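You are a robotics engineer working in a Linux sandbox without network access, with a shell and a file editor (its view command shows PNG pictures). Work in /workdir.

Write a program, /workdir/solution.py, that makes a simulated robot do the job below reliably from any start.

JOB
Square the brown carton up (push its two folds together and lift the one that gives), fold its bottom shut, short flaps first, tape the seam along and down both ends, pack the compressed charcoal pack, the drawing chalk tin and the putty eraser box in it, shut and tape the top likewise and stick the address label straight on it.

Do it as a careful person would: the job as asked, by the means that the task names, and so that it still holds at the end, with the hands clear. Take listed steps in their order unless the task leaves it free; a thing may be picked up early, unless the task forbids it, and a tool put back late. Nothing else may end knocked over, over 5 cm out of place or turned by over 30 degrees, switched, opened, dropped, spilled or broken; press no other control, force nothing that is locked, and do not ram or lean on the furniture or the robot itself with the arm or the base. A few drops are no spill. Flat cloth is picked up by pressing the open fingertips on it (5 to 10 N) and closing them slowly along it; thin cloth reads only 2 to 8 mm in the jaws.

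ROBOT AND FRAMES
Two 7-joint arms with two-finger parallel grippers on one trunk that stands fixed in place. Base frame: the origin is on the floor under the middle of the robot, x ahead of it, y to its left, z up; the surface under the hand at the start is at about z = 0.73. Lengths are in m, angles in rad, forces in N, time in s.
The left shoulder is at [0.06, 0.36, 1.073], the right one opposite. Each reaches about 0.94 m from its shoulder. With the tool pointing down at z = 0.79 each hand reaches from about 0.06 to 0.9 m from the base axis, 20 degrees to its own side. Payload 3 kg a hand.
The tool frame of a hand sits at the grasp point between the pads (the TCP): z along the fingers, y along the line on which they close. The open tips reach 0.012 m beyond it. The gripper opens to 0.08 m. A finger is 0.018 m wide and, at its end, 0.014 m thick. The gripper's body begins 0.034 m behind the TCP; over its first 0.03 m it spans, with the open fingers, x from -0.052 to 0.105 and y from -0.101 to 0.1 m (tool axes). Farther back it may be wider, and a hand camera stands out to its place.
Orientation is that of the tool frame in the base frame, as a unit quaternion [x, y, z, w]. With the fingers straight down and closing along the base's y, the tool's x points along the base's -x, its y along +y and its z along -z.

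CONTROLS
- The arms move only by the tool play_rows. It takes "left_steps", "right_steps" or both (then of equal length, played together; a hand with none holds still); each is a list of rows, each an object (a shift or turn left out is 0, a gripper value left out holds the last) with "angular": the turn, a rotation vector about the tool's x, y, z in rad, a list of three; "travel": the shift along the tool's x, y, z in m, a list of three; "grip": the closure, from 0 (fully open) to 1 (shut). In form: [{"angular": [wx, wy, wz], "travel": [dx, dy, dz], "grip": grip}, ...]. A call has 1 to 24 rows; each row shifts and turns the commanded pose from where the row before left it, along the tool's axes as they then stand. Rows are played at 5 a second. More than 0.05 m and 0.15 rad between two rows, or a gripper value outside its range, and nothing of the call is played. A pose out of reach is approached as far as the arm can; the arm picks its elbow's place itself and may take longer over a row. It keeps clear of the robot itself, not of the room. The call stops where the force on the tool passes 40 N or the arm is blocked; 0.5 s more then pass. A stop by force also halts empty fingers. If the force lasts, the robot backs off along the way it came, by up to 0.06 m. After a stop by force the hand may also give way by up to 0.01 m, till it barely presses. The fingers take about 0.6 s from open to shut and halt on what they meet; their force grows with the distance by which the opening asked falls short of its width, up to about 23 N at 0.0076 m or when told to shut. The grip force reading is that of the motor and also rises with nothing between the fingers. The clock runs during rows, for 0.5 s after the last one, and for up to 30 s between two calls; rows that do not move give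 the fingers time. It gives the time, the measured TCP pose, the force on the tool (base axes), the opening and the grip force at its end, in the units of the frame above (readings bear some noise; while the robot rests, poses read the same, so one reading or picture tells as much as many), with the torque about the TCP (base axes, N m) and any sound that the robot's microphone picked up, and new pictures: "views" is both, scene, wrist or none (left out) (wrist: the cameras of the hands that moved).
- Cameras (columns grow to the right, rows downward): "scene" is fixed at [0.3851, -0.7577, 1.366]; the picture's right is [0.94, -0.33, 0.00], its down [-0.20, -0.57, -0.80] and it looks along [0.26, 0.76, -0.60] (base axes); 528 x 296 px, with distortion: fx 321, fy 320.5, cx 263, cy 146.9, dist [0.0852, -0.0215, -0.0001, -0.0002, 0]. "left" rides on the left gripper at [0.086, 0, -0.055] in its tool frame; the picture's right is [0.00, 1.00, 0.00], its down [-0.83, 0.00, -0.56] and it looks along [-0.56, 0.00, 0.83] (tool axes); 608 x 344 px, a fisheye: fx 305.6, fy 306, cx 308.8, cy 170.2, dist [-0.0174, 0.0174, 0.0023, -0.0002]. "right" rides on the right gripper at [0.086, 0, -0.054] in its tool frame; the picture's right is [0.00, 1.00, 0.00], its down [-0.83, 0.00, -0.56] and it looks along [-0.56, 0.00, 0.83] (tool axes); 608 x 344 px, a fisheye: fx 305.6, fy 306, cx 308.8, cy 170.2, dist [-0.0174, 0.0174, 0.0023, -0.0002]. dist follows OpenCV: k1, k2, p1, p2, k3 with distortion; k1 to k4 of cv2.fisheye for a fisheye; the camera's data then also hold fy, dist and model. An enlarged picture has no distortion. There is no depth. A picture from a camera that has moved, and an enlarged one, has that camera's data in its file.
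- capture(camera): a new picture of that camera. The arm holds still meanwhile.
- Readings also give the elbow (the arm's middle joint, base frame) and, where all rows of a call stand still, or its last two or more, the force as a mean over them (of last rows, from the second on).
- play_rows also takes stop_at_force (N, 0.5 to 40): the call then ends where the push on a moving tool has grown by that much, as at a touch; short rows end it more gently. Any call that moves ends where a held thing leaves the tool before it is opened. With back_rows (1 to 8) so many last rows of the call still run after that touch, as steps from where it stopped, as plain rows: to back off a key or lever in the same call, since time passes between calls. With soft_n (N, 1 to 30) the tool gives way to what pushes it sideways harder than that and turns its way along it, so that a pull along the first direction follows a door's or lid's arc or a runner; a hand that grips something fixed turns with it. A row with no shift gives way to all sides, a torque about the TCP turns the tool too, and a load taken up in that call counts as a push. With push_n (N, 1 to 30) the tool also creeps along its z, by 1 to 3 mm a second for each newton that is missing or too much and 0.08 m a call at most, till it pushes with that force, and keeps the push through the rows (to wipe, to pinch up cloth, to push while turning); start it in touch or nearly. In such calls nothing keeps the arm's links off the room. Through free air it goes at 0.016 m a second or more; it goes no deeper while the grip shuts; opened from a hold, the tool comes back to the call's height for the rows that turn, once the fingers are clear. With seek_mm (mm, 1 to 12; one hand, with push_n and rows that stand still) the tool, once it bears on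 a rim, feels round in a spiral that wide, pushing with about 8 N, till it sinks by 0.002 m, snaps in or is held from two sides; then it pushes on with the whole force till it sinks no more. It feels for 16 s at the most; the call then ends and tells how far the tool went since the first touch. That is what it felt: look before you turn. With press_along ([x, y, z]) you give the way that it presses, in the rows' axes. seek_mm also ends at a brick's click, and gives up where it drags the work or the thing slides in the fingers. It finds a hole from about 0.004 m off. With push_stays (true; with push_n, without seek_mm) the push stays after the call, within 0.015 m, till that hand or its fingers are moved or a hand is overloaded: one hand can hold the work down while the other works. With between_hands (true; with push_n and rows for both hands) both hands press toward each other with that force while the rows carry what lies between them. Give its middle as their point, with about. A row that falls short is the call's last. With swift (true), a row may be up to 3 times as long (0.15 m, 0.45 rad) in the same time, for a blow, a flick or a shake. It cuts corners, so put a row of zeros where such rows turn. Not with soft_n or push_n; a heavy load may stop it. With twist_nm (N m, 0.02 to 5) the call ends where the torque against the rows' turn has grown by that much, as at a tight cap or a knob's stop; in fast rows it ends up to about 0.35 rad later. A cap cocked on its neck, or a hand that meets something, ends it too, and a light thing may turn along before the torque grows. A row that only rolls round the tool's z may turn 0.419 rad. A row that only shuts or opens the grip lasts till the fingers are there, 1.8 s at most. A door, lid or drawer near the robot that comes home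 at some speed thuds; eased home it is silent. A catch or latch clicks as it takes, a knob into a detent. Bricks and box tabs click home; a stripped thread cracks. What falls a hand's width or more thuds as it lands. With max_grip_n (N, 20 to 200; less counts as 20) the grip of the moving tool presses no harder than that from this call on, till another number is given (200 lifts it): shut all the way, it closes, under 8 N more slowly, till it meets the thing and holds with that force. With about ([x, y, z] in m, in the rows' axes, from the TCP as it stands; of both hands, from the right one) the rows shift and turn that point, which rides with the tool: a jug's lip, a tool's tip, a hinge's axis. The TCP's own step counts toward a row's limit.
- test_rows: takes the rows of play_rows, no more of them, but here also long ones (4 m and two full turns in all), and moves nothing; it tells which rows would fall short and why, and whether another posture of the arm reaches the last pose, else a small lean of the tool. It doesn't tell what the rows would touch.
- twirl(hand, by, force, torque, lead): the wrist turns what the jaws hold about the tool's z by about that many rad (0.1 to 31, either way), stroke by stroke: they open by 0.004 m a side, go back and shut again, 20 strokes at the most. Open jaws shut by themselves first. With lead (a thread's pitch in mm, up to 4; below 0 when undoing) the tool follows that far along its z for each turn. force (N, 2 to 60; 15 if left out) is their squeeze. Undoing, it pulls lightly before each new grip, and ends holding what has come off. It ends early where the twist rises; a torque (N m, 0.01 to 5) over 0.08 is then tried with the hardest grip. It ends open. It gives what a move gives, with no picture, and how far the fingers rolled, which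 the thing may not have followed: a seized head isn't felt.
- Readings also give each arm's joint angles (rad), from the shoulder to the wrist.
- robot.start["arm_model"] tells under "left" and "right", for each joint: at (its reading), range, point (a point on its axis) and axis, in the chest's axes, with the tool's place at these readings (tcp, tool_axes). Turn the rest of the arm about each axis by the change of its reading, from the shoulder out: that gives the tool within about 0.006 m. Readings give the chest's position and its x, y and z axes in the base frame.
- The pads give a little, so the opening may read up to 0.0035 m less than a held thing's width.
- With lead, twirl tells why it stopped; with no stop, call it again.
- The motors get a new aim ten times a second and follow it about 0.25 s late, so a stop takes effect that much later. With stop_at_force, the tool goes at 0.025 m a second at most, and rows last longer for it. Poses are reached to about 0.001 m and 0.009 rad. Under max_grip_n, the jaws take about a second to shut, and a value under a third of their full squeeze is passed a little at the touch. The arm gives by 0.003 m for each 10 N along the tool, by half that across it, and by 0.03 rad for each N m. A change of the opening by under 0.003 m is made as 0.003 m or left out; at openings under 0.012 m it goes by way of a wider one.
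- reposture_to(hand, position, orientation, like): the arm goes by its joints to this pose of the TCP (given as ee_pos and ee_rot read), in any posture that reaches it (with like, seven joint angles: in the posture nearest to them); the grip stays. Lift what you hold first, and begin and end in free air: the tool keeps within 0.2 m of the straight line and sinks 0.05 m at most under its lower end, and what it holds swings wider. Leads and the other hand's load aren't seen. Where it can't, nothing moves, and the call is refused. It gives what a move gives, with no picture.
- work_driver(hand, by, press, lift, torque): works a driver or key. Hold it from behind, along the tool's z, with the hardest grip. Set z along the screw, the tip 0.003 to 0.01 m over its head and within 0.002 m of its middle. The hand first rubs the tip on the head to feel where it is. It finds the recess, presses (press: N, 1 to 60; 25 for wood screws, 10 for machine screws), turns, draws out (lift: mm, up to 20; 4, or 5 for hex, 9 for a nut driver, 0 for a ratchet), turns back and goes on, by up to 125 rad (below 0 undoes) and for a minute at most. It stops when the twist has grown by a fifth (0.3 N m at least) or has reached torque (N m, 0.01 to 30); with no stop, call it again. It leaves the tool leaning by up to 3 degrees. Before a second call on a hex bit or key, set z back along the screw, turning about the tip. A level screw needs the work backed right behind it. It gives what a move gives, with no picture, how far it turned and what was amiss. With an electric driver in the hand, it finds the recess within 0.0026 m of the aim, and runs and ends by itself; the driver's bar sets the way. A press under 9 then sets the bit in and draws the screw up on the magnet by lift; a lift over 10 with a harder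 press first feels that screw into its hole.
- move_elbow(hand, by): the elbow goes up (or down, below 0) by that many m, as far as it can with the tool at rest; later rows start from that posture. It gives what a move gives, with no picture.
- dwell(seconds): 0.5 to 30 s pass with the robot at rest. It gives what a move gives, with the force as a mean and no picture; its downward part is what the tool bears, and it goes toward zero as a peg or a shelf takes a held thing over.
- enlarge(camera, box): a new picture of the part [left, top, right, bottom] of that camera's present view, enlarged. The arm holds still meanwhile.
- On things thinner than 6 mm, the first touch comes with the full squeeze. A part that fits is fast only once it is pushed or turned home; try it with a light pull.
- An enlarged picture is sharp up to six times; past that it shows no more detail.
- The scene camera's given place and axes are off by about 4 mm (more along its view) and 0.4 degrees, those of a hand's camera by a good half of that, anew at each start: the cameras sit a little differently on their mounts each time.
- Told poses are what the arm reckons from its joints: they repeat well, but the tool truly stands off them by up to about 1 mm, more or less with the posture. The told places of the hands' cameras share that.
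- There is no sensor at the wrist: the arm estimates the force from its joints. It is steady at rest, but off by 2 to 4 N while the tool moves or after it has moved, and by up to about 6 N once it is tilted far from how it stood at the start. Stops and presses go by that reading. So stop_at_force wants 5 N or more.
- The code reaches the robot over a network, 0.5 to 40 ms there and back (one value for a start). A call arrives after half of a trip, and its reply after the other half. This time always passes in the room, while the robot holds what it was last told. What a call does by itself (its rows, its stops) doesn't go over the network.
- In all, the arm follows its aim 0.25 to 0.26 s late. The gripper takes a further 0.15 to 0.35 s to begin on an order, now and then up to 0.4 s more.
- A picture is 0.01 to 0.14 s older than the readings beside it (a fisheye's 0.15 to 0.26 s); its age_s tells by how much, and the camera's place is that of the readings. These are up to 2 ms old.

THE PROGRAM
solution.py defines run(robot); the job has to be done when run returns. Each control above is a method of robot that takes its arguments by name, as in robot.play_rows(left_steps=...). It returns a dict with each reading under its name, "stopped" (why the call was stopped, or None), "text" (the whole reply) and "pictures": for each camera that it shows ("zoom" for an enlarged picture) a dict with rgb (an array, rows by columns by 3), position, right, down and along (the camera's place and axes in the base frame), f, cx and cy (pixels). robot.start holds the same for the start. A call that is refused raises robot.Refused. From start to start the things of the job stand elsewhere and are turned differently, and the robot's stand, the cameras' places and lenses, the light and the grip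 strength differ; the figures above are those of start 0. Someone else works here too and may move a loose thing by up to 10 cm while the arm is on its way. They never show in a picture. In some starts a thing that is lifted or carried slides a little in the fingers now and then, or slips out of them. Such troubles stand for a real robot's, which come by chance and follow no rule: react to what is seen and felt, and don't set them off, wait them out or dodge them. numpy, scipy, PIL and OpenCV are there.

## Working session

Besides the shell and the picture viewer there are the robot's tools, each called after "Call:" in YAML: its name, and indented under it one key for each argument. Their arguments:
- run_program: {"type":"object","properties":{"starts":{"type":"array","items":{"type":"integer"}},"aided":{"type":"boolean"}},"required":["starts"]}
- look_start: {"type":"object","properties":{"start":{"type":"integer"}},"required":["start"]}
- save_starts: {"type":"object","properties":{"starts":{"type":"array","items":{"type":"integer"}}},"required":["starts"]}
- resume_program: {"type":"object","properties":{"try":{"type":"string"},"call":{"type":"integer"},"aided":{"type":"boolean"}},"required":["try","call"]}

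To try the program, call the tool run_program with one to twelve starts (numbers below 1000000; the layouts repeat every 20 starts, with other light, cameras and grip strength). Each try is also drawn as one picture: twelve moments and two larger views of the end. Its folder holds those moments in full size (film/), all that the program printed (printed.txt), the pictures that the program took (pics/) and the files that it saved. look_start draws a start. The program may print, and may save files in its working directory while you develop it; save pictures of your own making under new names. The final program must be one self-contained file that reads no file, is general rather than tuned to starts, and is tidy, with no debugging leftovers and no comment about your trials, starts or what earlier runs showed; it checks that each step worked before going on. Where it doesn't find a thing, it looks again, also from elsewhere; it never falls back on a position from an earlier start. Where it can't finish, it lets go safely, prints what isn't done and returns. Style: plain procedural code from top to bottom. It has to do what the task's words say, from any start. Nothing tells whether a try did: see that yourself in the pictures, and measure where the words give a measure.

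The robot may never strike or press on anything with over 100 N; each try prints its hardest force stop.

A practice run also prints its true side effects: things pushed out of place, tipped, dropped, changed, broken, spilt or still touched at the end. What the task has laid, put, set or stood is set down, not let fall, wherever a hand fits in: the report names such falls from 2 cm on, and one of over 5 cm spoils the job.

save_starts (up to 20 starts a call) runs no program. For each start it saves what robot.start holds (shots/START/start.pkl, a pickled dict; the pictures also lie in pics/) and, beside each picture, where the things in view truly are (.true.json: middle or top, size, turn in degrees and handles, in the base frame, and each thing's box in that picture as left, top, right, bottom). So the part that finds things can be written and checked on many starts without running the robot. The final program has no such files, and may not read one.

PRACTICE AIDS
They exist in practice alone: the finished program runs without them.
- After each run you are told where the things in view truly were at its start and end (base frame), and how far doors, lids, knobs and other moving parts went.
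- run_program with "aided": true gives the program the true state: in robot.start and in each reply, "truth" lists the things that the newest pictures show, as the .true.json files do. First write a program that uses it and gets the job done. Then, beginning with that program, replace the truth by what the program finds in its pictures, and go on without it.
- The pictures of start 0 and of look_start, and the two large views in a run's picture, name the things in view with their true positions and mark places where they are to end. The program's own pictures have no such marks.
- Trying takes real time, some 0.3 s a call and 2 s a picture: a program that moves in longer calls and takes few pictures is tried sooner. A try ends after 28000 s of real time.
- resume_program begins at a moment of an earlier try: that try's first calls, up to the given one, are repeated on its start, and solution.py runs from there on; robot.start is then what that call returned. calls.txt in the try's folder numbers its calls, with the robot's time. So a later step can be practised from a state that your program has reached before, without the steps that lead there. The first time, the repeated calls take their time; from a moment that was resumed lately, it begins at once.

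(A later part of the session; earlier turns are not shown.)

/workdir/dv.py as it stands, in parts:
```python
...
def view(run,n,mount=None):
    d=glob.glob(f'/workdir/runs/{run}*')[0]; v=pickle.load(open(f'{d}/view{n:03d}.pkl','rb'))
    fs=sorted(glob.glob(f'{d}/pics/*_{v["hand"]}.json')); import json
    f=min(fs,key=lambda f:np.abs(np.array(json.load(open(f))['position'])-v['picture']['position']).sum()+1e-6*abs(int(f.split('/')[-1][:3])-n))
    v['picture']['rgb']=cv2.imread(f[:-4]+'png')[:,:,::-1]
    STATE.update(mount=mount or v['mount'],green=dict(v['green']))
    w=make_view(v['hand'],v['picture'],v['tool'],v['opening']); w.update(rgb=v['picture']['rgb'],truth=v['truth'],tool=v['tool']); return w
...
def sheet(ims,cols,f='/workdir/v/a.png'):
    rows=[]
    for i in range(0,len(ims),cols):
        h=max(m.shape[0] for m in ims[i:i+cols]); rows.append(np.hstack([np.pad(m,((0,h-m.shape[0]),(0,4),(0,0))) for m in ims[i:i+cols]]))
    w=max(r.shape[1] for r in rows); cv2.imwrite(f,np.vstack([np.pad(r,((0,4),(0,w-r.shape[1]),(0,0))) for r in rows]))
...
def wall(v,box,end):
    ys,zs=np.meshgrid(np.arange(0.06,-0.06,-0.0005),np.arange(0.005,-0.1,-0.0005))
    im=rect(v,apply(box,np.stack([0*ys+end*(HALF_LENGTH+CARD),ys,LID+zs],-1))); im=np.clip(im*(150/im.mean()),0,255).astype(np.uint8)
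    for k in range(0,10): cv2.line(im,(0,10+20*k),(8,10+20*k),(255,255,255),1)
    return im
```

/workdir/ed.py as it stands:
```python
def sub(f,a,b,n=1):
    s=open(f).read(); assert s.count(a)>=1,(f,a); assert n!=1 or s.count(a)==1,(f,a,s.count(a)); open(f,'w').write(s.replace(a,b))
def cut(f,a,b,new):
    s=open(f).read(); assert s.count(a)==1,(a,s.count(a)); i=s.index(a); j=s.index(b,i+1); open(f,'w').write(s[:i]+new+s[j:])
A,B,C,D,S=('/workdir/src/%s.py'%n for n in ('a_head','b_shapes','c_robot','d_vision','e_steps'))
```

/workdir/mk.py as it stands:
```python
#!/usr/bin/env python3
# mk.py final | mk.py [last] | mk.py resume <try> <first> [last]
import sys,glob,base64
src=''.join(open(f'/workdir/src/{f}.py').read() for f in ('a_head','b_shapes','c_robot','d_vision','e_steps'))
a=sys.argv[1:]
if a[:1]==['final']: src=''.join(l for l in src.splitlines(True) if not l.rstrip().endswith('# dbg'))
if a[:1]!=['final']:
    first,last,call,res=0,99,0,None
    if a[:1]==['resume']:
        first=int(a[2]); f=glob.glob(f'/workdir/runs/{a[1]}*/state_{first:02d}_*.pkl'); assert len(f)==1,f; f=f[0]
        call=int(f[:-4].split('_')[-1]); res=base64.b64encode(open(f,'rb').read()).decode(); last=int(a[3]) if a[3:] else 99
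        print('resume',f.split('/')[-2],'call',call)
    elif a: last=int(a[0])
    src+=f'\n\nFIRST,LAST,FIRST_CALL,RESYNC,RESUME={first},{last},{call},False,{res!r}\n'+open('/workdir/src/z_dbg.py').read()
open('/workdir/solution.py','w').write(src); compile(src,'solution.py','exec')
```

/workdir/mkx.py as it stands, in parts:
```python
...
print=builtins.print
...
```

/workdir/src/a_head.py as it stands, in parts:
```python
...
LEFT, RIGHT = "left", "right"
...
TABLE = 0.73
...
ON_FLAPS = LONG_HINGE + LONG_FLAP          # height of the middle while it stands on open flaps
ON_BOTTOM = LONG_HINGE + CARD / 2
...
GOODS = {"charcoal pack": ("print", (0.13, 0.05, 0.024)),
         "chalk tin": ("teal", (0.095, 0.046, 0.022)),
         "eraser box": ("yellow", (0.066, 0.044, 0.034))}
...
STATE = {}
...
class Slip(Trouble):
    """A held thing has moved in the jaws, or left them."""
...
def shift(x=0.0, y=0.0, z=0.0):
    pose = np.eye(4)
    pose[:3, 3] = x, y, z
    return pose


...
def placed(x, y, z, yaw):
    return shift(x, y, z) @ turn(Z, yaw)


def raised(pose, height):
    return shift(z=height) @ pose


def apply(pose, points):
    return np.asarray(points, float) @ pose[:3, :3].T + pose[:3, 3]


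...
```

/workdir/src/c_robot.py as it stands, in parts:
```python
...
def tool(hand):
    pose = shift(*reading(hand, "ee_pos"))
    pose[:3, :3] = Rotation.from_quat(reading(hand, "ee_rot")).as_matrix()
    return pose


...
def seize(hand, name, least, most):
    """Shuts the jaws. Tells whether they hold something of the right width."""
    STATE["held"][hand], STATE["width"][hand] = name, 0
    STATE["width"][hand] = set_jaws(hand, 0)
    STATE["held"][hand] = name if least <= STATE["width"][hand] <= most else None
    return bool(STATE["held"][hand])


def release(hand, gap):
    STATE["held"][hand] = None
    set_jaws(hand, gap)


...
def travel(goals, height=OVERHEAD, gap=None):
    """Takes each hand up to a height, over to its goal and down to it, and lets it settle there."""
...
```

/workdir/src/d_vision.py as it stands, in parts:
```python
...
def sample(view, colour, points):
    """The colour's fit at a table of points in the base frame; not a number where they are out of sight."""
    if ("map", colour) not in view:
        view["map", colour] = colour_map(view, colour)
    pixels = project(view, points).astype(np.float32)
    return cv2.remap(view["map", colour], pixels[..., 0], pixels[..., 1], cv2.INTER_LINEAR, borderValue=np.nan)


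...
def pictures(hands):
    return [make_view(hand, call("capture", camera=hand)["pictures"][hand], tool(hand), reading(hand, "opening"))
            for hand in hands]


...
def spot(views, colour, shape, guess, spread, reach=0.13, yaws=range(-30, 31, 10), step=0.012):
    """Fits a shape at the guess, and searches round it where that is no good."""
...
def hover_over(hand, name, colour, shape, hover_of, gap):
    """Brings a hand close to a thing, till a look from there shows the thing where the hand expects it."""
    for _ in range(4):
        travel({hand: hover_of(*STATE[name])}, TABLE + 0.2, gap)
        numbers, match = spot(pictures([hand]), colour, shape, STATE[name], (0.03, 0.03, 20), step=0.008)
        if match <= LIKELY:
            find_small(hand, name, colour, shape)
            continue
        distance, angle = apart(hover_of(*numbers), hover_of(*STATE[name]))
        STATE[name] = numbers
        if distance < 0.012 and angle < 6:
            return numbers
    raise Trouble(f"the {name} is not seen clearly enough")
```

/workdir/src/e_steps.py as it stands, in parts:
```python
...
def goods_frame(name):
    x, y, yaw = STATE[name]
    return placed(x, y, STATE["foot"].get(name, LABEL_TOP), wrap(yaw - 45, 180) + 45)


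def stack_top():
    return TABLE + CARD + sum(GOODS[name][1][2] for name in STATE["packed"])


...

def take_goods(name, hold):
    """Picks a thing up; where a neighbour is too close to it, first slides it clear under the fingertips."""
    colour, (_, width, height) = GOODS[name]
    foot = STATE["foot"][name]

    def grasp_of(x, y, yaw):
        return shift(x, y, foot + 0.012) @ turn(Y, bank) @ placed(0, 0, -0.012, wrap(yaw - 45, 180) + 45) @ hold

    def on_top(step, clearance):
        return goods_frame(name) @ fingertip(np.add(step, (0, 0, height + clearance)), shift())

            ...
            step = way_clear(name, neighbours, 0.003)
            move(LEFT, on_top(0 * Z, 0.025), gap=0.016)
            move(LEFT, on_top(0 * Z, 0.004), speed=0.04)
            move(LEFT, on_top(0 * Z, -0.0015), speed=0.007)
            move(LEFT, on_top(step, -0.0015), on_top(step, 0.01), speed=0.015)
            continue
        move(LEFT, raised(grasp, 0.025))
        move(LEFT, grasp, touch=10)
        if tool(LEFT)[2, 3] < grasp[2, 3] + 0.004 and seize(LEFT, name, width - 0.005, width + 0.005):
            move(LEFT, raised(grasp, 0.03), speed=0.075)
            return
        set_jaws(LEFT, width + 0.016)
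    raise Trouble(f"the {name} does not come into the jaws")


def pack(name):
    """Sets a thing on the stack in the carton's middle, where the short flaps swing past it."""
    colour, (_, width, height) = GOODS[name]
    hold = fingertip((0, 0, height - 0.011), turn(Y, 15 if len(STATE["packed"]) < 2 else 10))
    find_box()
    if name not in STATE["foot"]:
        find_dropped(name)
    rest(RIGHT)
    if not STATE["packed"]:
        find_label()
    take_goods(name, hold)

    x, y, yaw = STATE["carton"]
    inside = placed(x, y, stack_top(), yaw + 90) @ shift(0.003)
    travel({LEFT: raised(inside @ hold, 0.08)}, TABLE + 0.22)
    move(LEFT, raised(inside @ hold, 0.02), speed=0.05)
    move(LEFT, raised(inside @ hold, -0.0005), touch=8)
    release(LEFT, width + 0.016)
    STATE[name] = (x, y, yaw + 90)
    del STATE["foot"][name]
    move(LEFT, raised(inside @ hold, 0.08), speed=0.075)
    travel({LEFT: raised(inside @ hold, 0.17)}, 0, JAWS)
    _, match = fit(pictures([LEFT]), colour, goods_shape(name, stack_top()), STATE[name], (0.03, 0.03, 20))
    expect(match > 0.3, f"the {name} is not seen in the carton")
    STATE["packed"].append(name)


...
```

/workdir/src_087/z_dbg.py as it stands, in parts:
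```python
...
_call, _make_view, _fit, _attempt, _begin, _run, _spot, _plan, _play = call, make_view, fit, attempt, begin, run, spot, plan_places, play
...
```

Call:
resume_program:
  try: "104_start107"
  call: 126
  aided: true

```text
start 107: the program ran to its end; ended at 849 s after 336 calls; force stops 0; side effects: none; picture: runs/107_start107/film.png
truly, at the start (base frame, m): brown carton middle [0.543, -0.155, 0.732], turned -90.0 degrees; compressed charcoal pack middle [0.552, 0.13, 0.76], turned -90.0 degrees; brown carton inside top [0.503, -0.155, 0.813], turned -90.0 degrees; drawing chalk tin middle [0.462, 0.145, 0.759], turned -90.0 degrees; putty eraser box middle [0.472, 0.03, 0.765], turned 0.0 degrees; address label middle [0.66, 0.09, 0.805], turned -90.0 degrees; label feeder middle [0.686, 0.09, 0.767], turned -90.0 degrees; order board middle [0.507, 0.1, 0.746], turned -90.0 degrees; brown carton back wall middle [0.543, -0.315, 0.741], turned to 178.0 degrees (shut 90.0, open 0.0); brown carton back bottom flap middle [0.457, -0.315, 0.741], turned to 0.0 degrees (shut 90.0, open 0.0); brown carton right bottom flap middle [0.461, -0.345, 0.735], turned to -0.0 degrees (shut 90.0, open 0.0); brown carton back top flap middle [0.629, -0.315, 0.741], turned to 0.0 degrees (shut 90.0, open 0.0); brown carton front bottom flap middle [0.457, -0.155, 0.732], turned to 0.0 degrees (shut 90.0, open 0.0); brown carton left wall middle [0.543, -0.125, 0.738], turned to 2.0 degrees (shut 90.0, open 0.0); brown carton left bottom flap middle [0.461, -0.125, 0.738], turned to 0.0 degrees (shut 90.0, open 0.0); brown carton front top flap middle [0.629, -0.155, 0.732], turned to 0.0 degrees (shut 90.0, open 0.0)
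truly, at the end (base frame, m): brown carton middle [0.624, -0.303, 0.777], turned 180.0 degrees; address label middle [0.614, -0.181, 0.825], turned -90.0 degrees; red tape gun middle [0.576, -0.543, 0.759], turned 11.0 degrees; order board middle [0.507, 0.1, 0.746], turned -90.0 degrees; label feeder middle [0.686, 0.09, 0.767], turned -90.0 degrees; brown carton front top flap middle [0.624, -0.263, 0.823], turned to 90.2 degrees (shut 90.0, open 0.0)
truly, parts that move: brown carton back wall turns from 90 (shut) to 0 (open) degrees: 178 at the start, 92 to 178 on the way, 92.1 at the end; brown carton back bottom flap turns from 90 (shut) to 0 (open) degrees: 0 at the start, 0 to 90.3 on the way, 90 at the end; brown carton right bottom flap turns from 90 (shut) to 0 (open) degrees: -0 at the start, -0 to 90 on the way, 89.7 at the end; brown carton back top flap turns from 90 (shut) to 0 (open) degrees: 0 at the start, -83.8 to 90.3 on the way, 90.3 at the end; brown carton front bottom flap turns from 90 (shut) to 0 (open) degrees: 0 at the start, 0 to 90.3 on the way, 90 at the end; brown carton left wall turns from 90 (shut) to 0 (open) degrees: 2 at the start, 2 to 88 on the way, 87.9 at the end; brown carton left bottom flap turns from 90 (shut) to 0 (open) degrees: 0 at the start, 0 to 90 on the way, 89.7 at the end; brown carton front top flap turns from 90 (shut) to 0 (open) degrees: 0 at the start, -85.3 to 90.3 on the way, 90.2 at the end
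[20 #462] The carton is packed, taped and labelled.
[20 #462] end #462 t849 cpu 13
```

```bash
cd /workdir && grep -E "PRESS|GAINS|Trouble|^== (7|15)" runs/107_start107/dbg.txt | cut -c1-70 | tr '\n' ';'; echo; cat t27.py; grep -E "run_gun|press_on" runs/107_start107/log.txt | grep " R\[" | tail -24 | sed -E 's/^([0-9]+) t[0-9]+ play [a-z_]+:[0-9]+<([a-z_]+):[0-9]+ \| R(\[[^]]*\]) F(\[[^]]*\]) (o[0-9.]+).*(c\[[^|]*)\| ?(.*)$/\1 \2 \3 \4 \5 \6 \7/' | cut -c1-150; ls runs/107_start107/film
```

```text
== 7 tape the bottom  #126 t240;PRESS 0.118 4.0 0.0219 21.1;PRESS 0.116 4.0 0.0222 20.7;PRESS 0.114 4.0 0.0222 21.1;PRESS 0.112 4.2 0.0225 20.7;PRESS -0.118 5.0 0.0225 20.6;GAINS [0.56 0.55 0.55 0.56 0.54 0.54 0.53 0.52 0.5  0.5  0.52];GAINS [0.55 0.46 0.43 0.43];GAINS [0.22 0.18 0.19 0.18];== 15 tape the top  #357 t662;PRESS 0.118 4.4 0.0222 20.7;PRESS 0.116 4.5 0.0222 20.5;PRESS 0.114 4.6 0.0225 21.2;PRESS 0.112 4.5 0.0225 20.7;PRESS -0.118 5.7 0.0228 20.8;GAINS [0.52 0.55 0.56 0.54 0.56 0.53 0.54 0.51 0.53 0.52 0.5 ];GAINS [0.52 0.42 0.36 0.36];GAINS [0.25 0.21 0.2  0.19];
exec(open('dv.py').read())
import re
ims=[]
for r in sys.argv[1:]:
    d=glob.glob(f'runs/{r}*')[0]
    txt=open(d+'/dbg.txt').read().split('\n'); L=open(d+'/log.txt').read().split('\n')
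    ns=[int(l.split()[0]) for l in L if ' capt ' in l]
    last=None; k=0; out=[]
    for l in txt:
        m=re.match(r'  fit (\d+) brown (stan|upri) q\S+ \((\S+) (\S+) (\S+)\)',l)
        if m: last=m; k=0
        if l.startswith('GAINS'):
            k+=1
            if k==3: out.append(last)
    for m in out[:1]+out[-1:]:
        n=min(x for x in ns if x>int(m[1])+1); v=view(r,n)
        box=placed(float(m[3]),float(m[4]),TABLE+(ON_FLAPS if m[2]=='stan' else ON_BOTTOM),float(m[5]))
        ims.append(wall(v,box,1))
        for v in (v,): 
            v['map','r']=v['red'].astype(np.float32)
            far=[(HALF_LENGTH+CARD,0,LID-dn) for dn in np.arange(0.012,0.036,0.003)]
            P=apply(box,[np.add(far,(0,a,0)) for a in (0,0.045,-0.045)])
            eye=apply(np.linalg.inv(box),v['camera'][:3,3])-far[4]
            print(r,n,'graze %.0f'%np.degrees(np.arcsin(eye[0]/np.linalg.norm(eye))),*['%s %+.2f'%(c,(lambda s:np.mean(s[0]-(s[1]+s[2])/2))(sample(v,c,P))) for c in ('r','blue','light')])
sheet(ims,6)
370 run_gun [0.5354, -0.7639, 0.7585] [-0.1, 0.9, -1.5] o0.0564 c[0.623, -0.303, 0.777] y180 t90  
373 run_gun [0.5353, -0.764, 0.7837] [-1.4, 0.3, -6.7] o0.0219 c[0.623, -0.303, 0.777] y180 t90  
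374 tape_seam [0.6232, -0.5167, 0.7827] [-2.4, 0.6, -6.1] o0.0219 c[0.623, -0.303, 0.777] y180 t90  
375 tape_seam [0.7449, -0.4375, 0.9734] [-6.5, -0.1, -8.8] o0.0219 c[0.623, -0.303, 0.777] y180 t90  
376 run_gun [0.756, -0.2165, 0.9575] [-3.8, -1.0, -10.0] o0.0219 c[0.623, -0.303, 0.777] y180 t90  
378 press_on_wall [0.7402, -0.2174, 0.9585] [0.3, -1.4, -7.3] o0.0222 c[0.623, -0.303, 0.777] y180 t90  heard: rip
379 press_on_wall [0.7383, -0.2177, 0.9588] [0.6, -0.9, -7.7] o0.0222 c[0.623, -0.303, 0.777] y180 t90  
380 press_on_wall [0.7359, -0.2178, 0.9588] [0.6, -1.2, -7.8] o0.0225 c[0.623, -0.303, 0.777] y180 t90  
381 press_on_wall [0.734, -0.2176, 0.9586] [0.4, -1.3, -7.4] o0.0225 c[0.623, -0.303, 0.777] y180 t90  
382 run_gun [0.7579, -0.2174, 1.0184] [-4.9, 0.1, -8.6] o0.0219 c[0.623, -0.303, 0.777] y180 t90  heard: rip, rip
383 press_on_lid [0.7578, -0.2175, 1.0155] [-5.1, 0.0, -8.3] o0.0219 c[0.623, -0.303, 0.777] y180 t90  
384 press_on_lid [0.7577, -0.2174, 1.0142] [-4.7, -0.1, -7.9] o0.0219 c[0.623, -0.303, 0.777] y180 t90  
385 press_on_lid [0.7576, -0.2173, 1.0125] [-4.8, 0.4, -8.3] o0.0219 c[0.623, -0.303, 0.777] y180 t90  
386 press_on_lid [0.7577, -0.2172, 1.0122] [-4.4, 0.3, -3.4] o0.0219 c[0.623, -0.303, 0.777] y180 t90  
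387 press_on_lid [0.7585, -0.2173, 1.0118] [-4.1, 0.4, 0.4] o0.0219 c[0.623, -0.303, 0.777] y180 t90  
388 run_gun [0.715, -0.2166, 1.0121] [-4.9, -0.4, -0.1] o0.0219 c[0.623, -0.303, 0.777] y180 t90  heard: rip
392 run_gun [0.4829, -0.216, 0.9939] [-5.3, -0.7, 2.7] o0.0228 c[0.623, -0.303, 0.777] y180 t90  heard: rip, rip, rip, rip
393 run_gun [0.3333, -0.2157, 0.8991] [-4.6, -0.1, -8.5] o0.0219 c[0.623, -0.303, 0.777] y180 t90  heard: rip, rip
394 press_on_wall [0.3417, -0.2156, 0.8995] [-10.4, -0.7, -8.7] o0.0228 c[0.623, -0.303, 0.777] y180 t90  heard: rip
395 run_gun [0.3423, -0.2159, 0.8594] [-10.2, -0.5, -7.9] o0.0228 c[0.623, -0.303, 0.777] y180 t90  heard: rip, snap, rip
404 tape_seam [0.6225, -0.5163, 0.8876] [-1.9, 1.9, -6.6] o0.0219 c[0.623, -0.303, 0.777] y180 t90  
405 tape_seam [0.6224, -0.5166, 0.783] [-3.3, 2.0, -4.8] o0.0219 c[0.623, -0.303, 0.777] y180 t90  
407 run_gun [0.5458, -0.5664, 0.7589] [-3.9, 0.7, -0.3] o0.0219 c[0.623, -0.303, 0.777] y180 t90  
409 run_gun [0.5459, -0.5663, 0.9281] [-1.4, 1.2, -1.4] o0.0561 c[0.623, -0.303, 0.777] y180 t90  
00_240s.png
01_271s.png
02_303s.png
03_343s.png
04_381s.png
05_423s.png
06_502s.png
07_560s.png
08_624s.png
09_695s.png
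10_774s.png
11_849s.png
```

View /workdir/runs/107_start107/film.png

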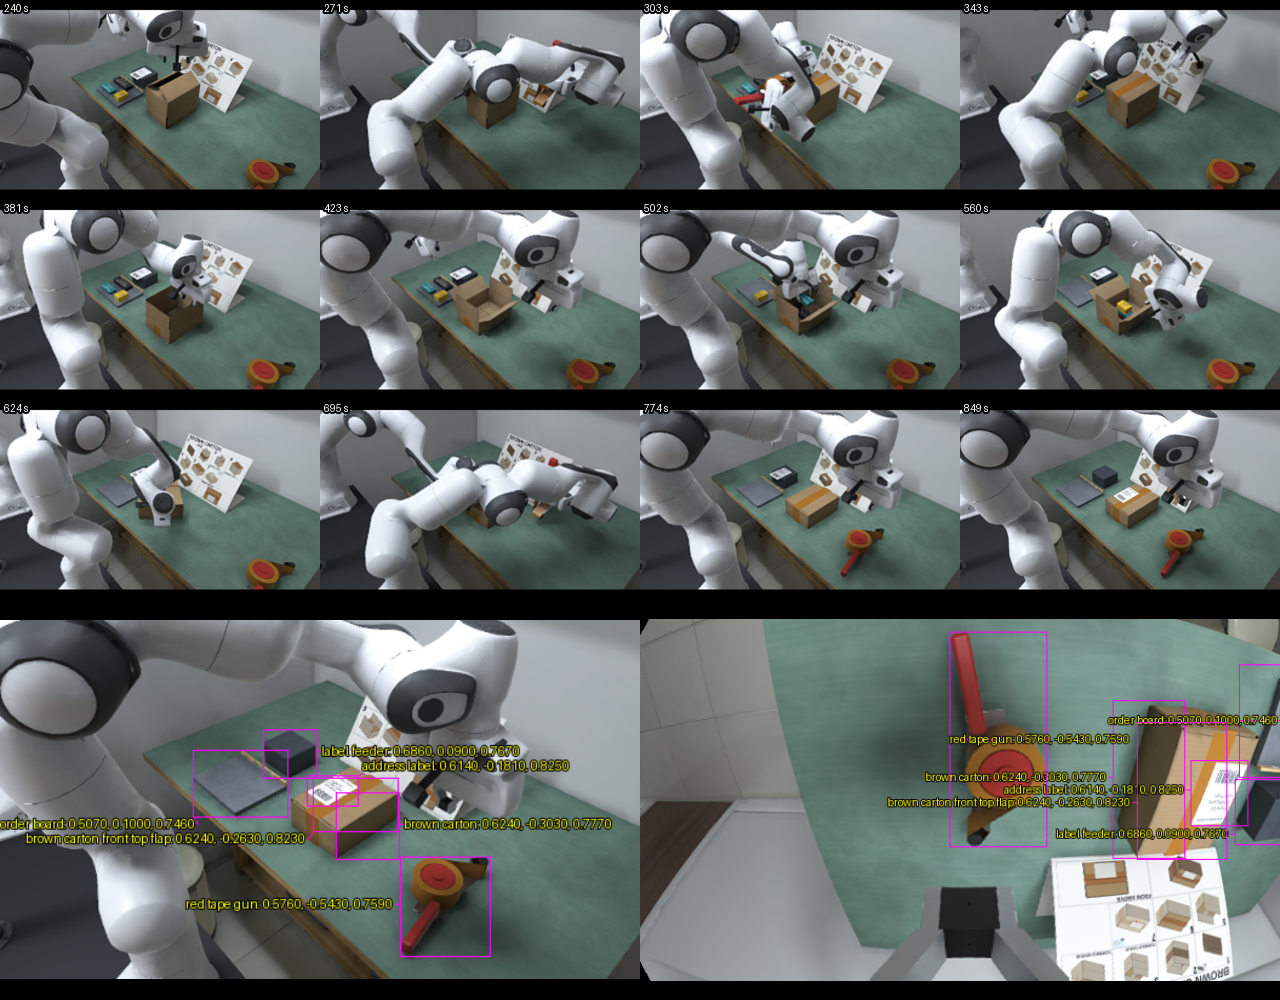

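```bash
cd /workdir && cat > t29.py <<'E'
exec(open('dv.py').read())
import re
ims=[]
for r in sys.argv[1:]:
    d=glob.glob(f'runs/{r}*')[0]
    txt=open(d+'/dbg.txt').read().split('\n'); L=open(d+'/log.txt').read().split('\n')
    ns=[int(l.split()[0]) for l in L if ' capt ' in l]
    last=None; k=0; out={}
    for l in txt:
        m=re.match(r'  fit (\d+) brown (stan|upri) q\S+ \((\S+) (\S+) (\S+)\)',l)
        if m: last=m; k=0
        if l.startswith('GAINS'):
            k+=1
            if k==3: out[last[2]]=last
    for m in out.values():
        n=min(x for x in ns if x>int(m[1])+1)
        box=placed(float(m[3]),float(m[4]),TABLE+(ON_FLAPS if m[2]=='stan' else ON_BOTTOM),float(m[5]))
        ims+=[wall(view(r,int(m[1])),box,-1)[:,50:-50],wall(view(r,n),box,1)[:,50:-50]]
sheet(ims,8)
E
python3 t29.py 107_start107 104_start75 104_start36 104_start72
```

```text
(no output)
```

View /workdir/v/a.png

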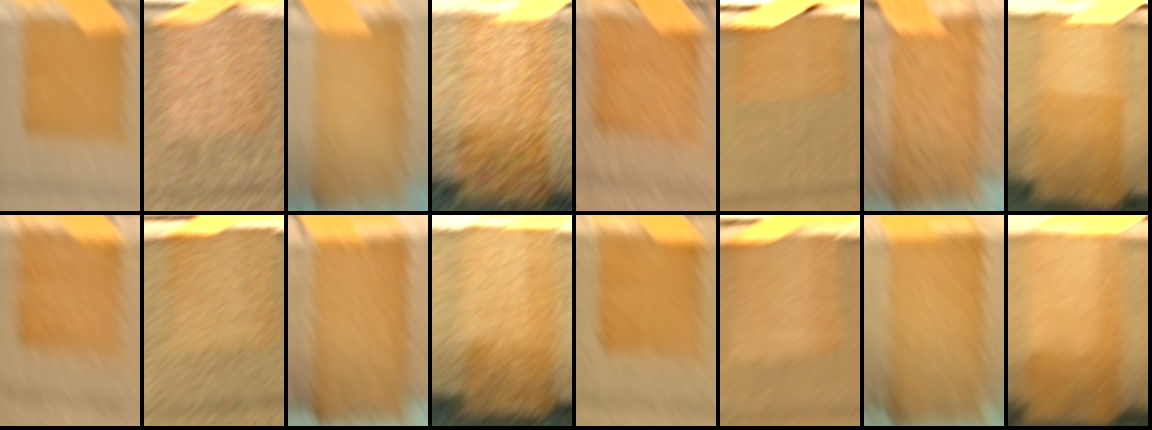

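```bash
cd /workdir && python3 - <<'E'
from ed import *
sub(D,'''        numbers, match = spot(pictures([hand]), colour, shape, STATE[name], (0.03, 0.03, 20), step=0.008)
''','''        STATE["views"] = pictures([hand])
        numbers, match = spot(STATE["views"], colour, shape, STATE[name], (0.03, 0.03, 20), step=0.008)
''')
sub(S,'''def take_goods(name, hold):
    """Picks a thing up; where a neighbour is too close to it, first slides it clear under the fingertips."""''','''def lettering(view, frame, name):
    """The print on top of a thing that is taken to be at a frame, less what stays the same along its length."""
    length, width, height = GOODS[name][1]
    grid = np.meshgrid(np.arange(0.004 - length / 2, length / 2 - 0.004, 0.0005),
                       np.arange(0.004 - width / 2, width / 2 - 0.004, 0.0005), height)
    light = sample(view, "light", apply(frame, np.stack(grid, axis=-1)[:, :, 0]))
    return np.nan_to_num(cv2.blur(light, (3, 5)) - cv2.blur(light, (21, 5)))


def held_by_middle(name, hold):
    """Tells whether the print on a held thing is where the last look before the grasp puts it."""
    before, view = lettering(STATE["views"][0], goods_frame(name), name), pictures([LEFT])[0]
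    likeness = []
    for along in np.arange(-0.007, 0.0071, 0.0005):
        for aside in (-0.002, 0, 0.002):
            now = lettering(view, tool(LEFT) @ np.linalg.inv(hold) @ shift(along, aside), name)
            likeness.append(np.sum(before * now) / (np.linalg.norm(before[now != 0]) * np.linalg.norm(now[before != 0]) + 1e-9))
    print("LIKE", name, round(max(likeness), 2), np.argmax(likeness) // 3 / 2 - 7, np.argmax(likeness) % 3)  # dbg
    return max(likeness) > 0.5


def take_goods(name, hold):
    """Picks a thing up and tells where. If a neighbour is too close to it, first slides it clear under the fingertips."""''')
sub(S,'''            move(LEFT, raised(grasp, 0.03), speed=0.075)
            return
''','''            move(LEFT, raised(grasp, 0.03), speed=0.075)
            return grasp
''')
cut(S,'''    take_goods(name, hold)

    x, y, yaw''','''    release(LEFT, width + 0.016)
    STATE[name] = (x, y, yaw + 90)''','''    grasp = take_goods(name, hold)

    x, y, yaw = STATE["carton"]
    inside = placed(x, y, stack_top(), yaw + 90) @ shift(0.003)
    travel({LEFT: raised(inside @ hold, TABLE + 0.2 - stack_top())}, TABLE + 0.22)
    if not held_by_middle(name, hold):
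        travel({LEFT: raised(grasp, 0.04)}, TABLE + 0.22)
        move(LEFT, grasp, touch=8)
        release(LEFT, width + 0.016)
        raise Slip(f"the {name} is not held by its middle")
    move(LEFT, raised(inside @ hold, 0.08))
    move(LEFT, raised(inside @ hold, 0.02), speed=0.05)
    move(LEFT, raised(inside @ hold, -0.0005), touch=8)
''')
E
cat > x.py <<'E'
_tg=take_goods
OFF=[0.02,0,-0.012,0,0.014,0]
_mv=move
def experiment():
    global move
    for name in GOODS:
        def step():
            global move
            d=OFF.pop(0) if OFF else 0
            def move(hand,*p,**o):
                import sys
                if sys._getframe(1).f_code.co_name=='take_goods': p=[shift(*goods_frame(name)[:3,0]*d)@q for q in p]
                return _mv(hand,*p,**o)
            print('offset',d); pack(name)
        print(_attempt(step))
E
python3 mkx.py 104_start106 10 218 x.py
```

```text
(no output)
```

Call:
resume_program:
  try: "104_start106"
  call: 218
  aided: true

```text
start 106: the program ran to its end; ended at 650 s after 144 calls; force stops 0; side effects: none; picture: runs/108_start106/film.png
truly, at the start (base frame, m): brown carton middle [0.562, -0.218, 0.732], turned -10.0 degrees; compressed charcoal pack middle [0.501, 0.088, 0.76], turned 84.0 degrees; brown carton inside top [0.555, -0.257, 0.813], turned -10.0 degrees; drawing chalk tin middle [0.589, 0.064, 0.759], turned 84.0 degrees; putty eraser box middle [0.59, 0.179, 0.765], turned 174.0 degrees; address label middle [0.724, 0.109, 0.805], turned -96.0 degrees; order board middle [0.548, 0.113, 0.746], turned 84.0 degrees; brown carton left bottom flap middle [0.518, -0.294, 0.738], turned to 0.0 degrees (shut 90.0, open 0.0); label feeder middle [0.75, 0.106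, 0.767], turned -96.0 degrees; brown carton front bottom flap middle [0.547, -0.303, 0.732], turned to 0.0 degrees (shut 90.0, open 0.0); brown carton left wall middle [0.532, -0.213, 0.738], turned to 2.0 degrees (shut 90.0, open 0.0); brown carton back bottom flap middle [0.705, -0.33, 0.741], turned to 0.0 degrees (shut 90.0, open 0.0); brown carton left top flap middle [0.546, -0.132, 0.738], turned to 0.0 degrees (shut 90.0, open 0.0); brown carton back wall middle [0.719, -0.245, 0.741], turned to 178.0 degrees (shut 90.0, open 0.0); brown carton front top flap middle [0.576, -0.133, 0.732], turned to 0.0 degrees (shut 90.0, open 0.0); brown carton back top flap middle [0.734, -0.16, 0.741], turned to 0.0 degrees (shut 90.0, open 0.0)
truly, at the end (base frame, m): brown carton middle [0.564, -0.306, 0.777], turned 180.0 degrees; compressed charcoal pack middle [0.561, -0.218, 0.746], turned 90.0 degrees; brown carton inside top [0.564, -0.224, 0.738], turned 180.0 degrees; drawing chalk tin middle [0.559, -0.219, 0.769], turned 90.0 degrees; putty eraser box middle [0.56, -0.22, 0.797], turned -90.0 degrees; address label middle [0.724, 0.109, 0.805], turned -96.0 degrees; brown carton right top flap middle [0.449, -0.224, 0.86], turned to 0.0 degrees (shut 90.0, open 0.0); brown carton left top flap middle [0.673, -0.225, 0.86], turned to 0.0 degrees (shut 90.0, open 0.0); brown carton back top flap middle [0.558, -0.113, 0.851], turned to -47.5 degrees (shut 90.0, open 0.0); brown carton front top flap middle [0.563, -0.337, 0.85], turned to -48.8 degrees (shut 90.0, open 0.0); brown carton back wall middle [0.558, -0.143, 0.777], turned to 92.4 degrees (shut 90.0, open 0.0); brown carton right wall middle [0.449, -0.224, 0.777], turned to 87.6 degrees (shut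 90.0, open 0.0); brown carton left wall middle [0.673, -0.225, 0.777], turned to 87.6 degrees (shut 90.0, open 0.0); brown carton back bottom flap middle [0.558, -0.183, 0.732], turned to 90.1 degrees (shut 90.0, open 0.0); brown carton front bottom flap middle [0.564, -0.265, 0.732], turned to 90.2 degrees (shut 90.0, open 0.0); brown carton right bottom flap middle [0.49, -0.222, 0.736], turned to 89.9 degrees (shut 90.0, open 0.0)
truly, parts that move: brown carton left bottom flap turns from 90 (shut) to 0 (open) degrees: 0 at the start, 0 to 148.5 on the way, 89.9 at the end; brown carton front bottom flap turns from 90 (shut) to 0 (open) degrees: 0 at the start, 0 to 90.3 on the way, 90.2 at the end; brown carton left wall turns from 90 (shut) to 0 (open) degrees: 2 at the start, 2 to 135 on the way, 87.6 at the end; brown carton back bottom flap turns from 90 (shut) to 0 (open) degrees: 0 at the start, -2.5 to 90.3 on the way, 90.1 at the end; brown carton left top flap turns from 90 (shut) to 0 (open) degrees: 0 at the start, 0 to 0 on the way, 0 at the end; brown carton back wall turns from 90 (shut) to 0 (open) degrees: 178 at the start, 45 to 178 on the way, 92.4 at the end; brown carton front top flap turns from 90 (shut) to 0 (open) degrees: 0 at the start, -84.8 to 2.7 on the way, -48.8 at the end; brown carton back top flap turns from 90 (shut) to 0 (open) degrees: 0 at the start, -82.8 to 0.9 on the way, -47.5 at the end
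 0.105 90.0) err -44.0 41.0 6.0 
  fit 229 teal  q0.98 (0.586 0.063 84.8) err -2.6 -0.7 0.8 
  fit 229 yellow  q0.00 (0.545 0.105 90.0) err -45.0 -74.0 -84.0 
  fit 229 yellow  q1.00 (0.588 0.179 173.9) err -2.5 -0.3 -0.1 
  fit 231 print  q1.00 (0.500 0.085 -95.7) err -1.1 -2.9 0.3 
LIKE charcoal pack 0.21 4.5 0
Trouble: the charcoal pack is not held by its middle
offset 0
  fit 247 brown upri q0.98 (0.559 -0.225 -0.1) [ 92 -48 -49   2   1] err -1.6 -1.2 -0.1 bbf=90 btf=-48 fbf=90 ftf=-49 rbf=90
  fit 251 white  q1.00 (0.722 0.107 -5.4) err -2.5 -1.7 0.6 
  fit 255 print  q0.48 (0.497 0.085 -95.8) err -8.3 -46.6 0.2 
  fit 255 print  q1.00 (0.501 0.130 -96.0) err -3.7 -2.1 0.0 
  fit 255 teal  q0.93 (0.587 0.063 84.0) err -2.2 -1.3 0.0 
  fit 255 yellow  q1.00 (0.588 0.178 174.1) err -2.0 -0.6 0.1 
  fit 257 print  q1.00 (0.504 0.128 -95.8) err -1.4 -3.5 0.2 
LIKE charcoal pack 0.85 -0.5 1
  fit 270 print  q0.98 (0.560 -0.221 90.1) err -1.2 -2.9 0.1 
True
offset -0.012
  fit 274 brown upri q0.97 (0.560 -0.225 -0.0) [ 92 -48 -49   2   1] err -1.3 -0.6 -0.0 bbf=90 btf=-48 fbf=90 ftf=-49 rbf=90
  fit 278 teal  q1.00 (0.590 0.062 84.1) err -2.3 -1.2 0.1 
  fit 278 yellow  q1.00 (0.591 0.178 174.1) err -2.0 -1.2 0.1 
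  fit 280 teal  q0.98 (0.591 0.060 84.4) err -0.7 -2.5 0.4 
LIKE chalk tin 0.25 2.0 1
Trouble: the chalk tin is not held by its middle
offset 0
  fit 296 brown upri q0.98 (0.560 -0.225 -0.0) [ 92 -48 -49   2   1] err -1.2 -0.7 -0.0 bbf=90 btf=-48 fbf=90 ftf=-49 rbf=90
  fit 300 teal  q0.98 (0.590 0.074 83.4) err -2.0 -1.2 -0.6 
  fit 300 yellow  q1.00 (0.591 0.178 173.9) err -2.3 -1.3 -0.1 
  fit 302 teal  q1.00 (0.591 0.073 83.8) err -0.9 -2.1 -0.2 
LIKE chalk tin 0.78 -0.5 1
  fit 315 teal  q0.93 (0.558 -0.221 90.0) err -1.2 -2.5 -0.0 
True
offset 0.014
  fit 319 brown upri q0.97 (0.560 -0.225 -0.0) [ 92 -48 -49   2   1] err -1.5 -0.7 -0.0 bbf=90 btf=-48 fbf=90 ftf=-49 rbf=90
  fit 324 yellow  q1.00 (0.590 0.177 173.7) err -2.5 -2.5 -0.3 
  fit 326 yellow  q1.00 (0.590 0.177 173.9) err -2.6 -1.7 -0.1 
LIKE eraser box 0.5 -4.0 1
Trouble: the eraser box is not held by its middle
offset 0
  fit 342 brown upri q0.96 (0.560 -0.225 -0.0) [ 92 -48 -49   2   1] err -1.4 -0.5 -0.0 bbf=90 btf=-48 fbf=90 ftf=-49 rbf=90
  fit 347 yellow  q1.00 (0.576 0.174 171.8) err -2.5 -1.2 -0.2 
  fit 349 yellow  q1.00 (0.577 0.174 173.1) err -2.4 -0.6 1.1 
LIKE eraser box 0.92 0.0 1
  fit 362 yellow  q0.71 (0.561 -0.223 90.1) err 1.4 -3.1 0.1 
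True
end #362 t650 cpu 6
```

```bash
cd /workdir && python3 - <<'E'
from ed import *
sub(S,'''def held_by_middle(name, hold):
    """Tells whether the print on a held thing is where the last look before the grasp puts it."""''','''def is_centred(name, hold):
    """Tells whether a thing's middle is between the jaws, by matching its print with the last look from above."""''')
sub(S,"return max(likeness) > 0.5","return max(likeness) > 0.45")
sub(S,"if not held_by_middle(name, hold):","if not is_centred(name, hold):")
sub(S,'raise Slip(f"the {name} is not held by its middle")','raise Slip(f"the {name} has slid in the jaws")')
sub(S,"if tool(LEFT)[2, 3] < grasp[2, 3] + 0.004 and seize(","if tool(LEFT)[2, 3] < grasp[2, 3] + 0.004 and is_centred(name, hold) and seize(")
E
python3 mk.py
```

```text
(no output)
```

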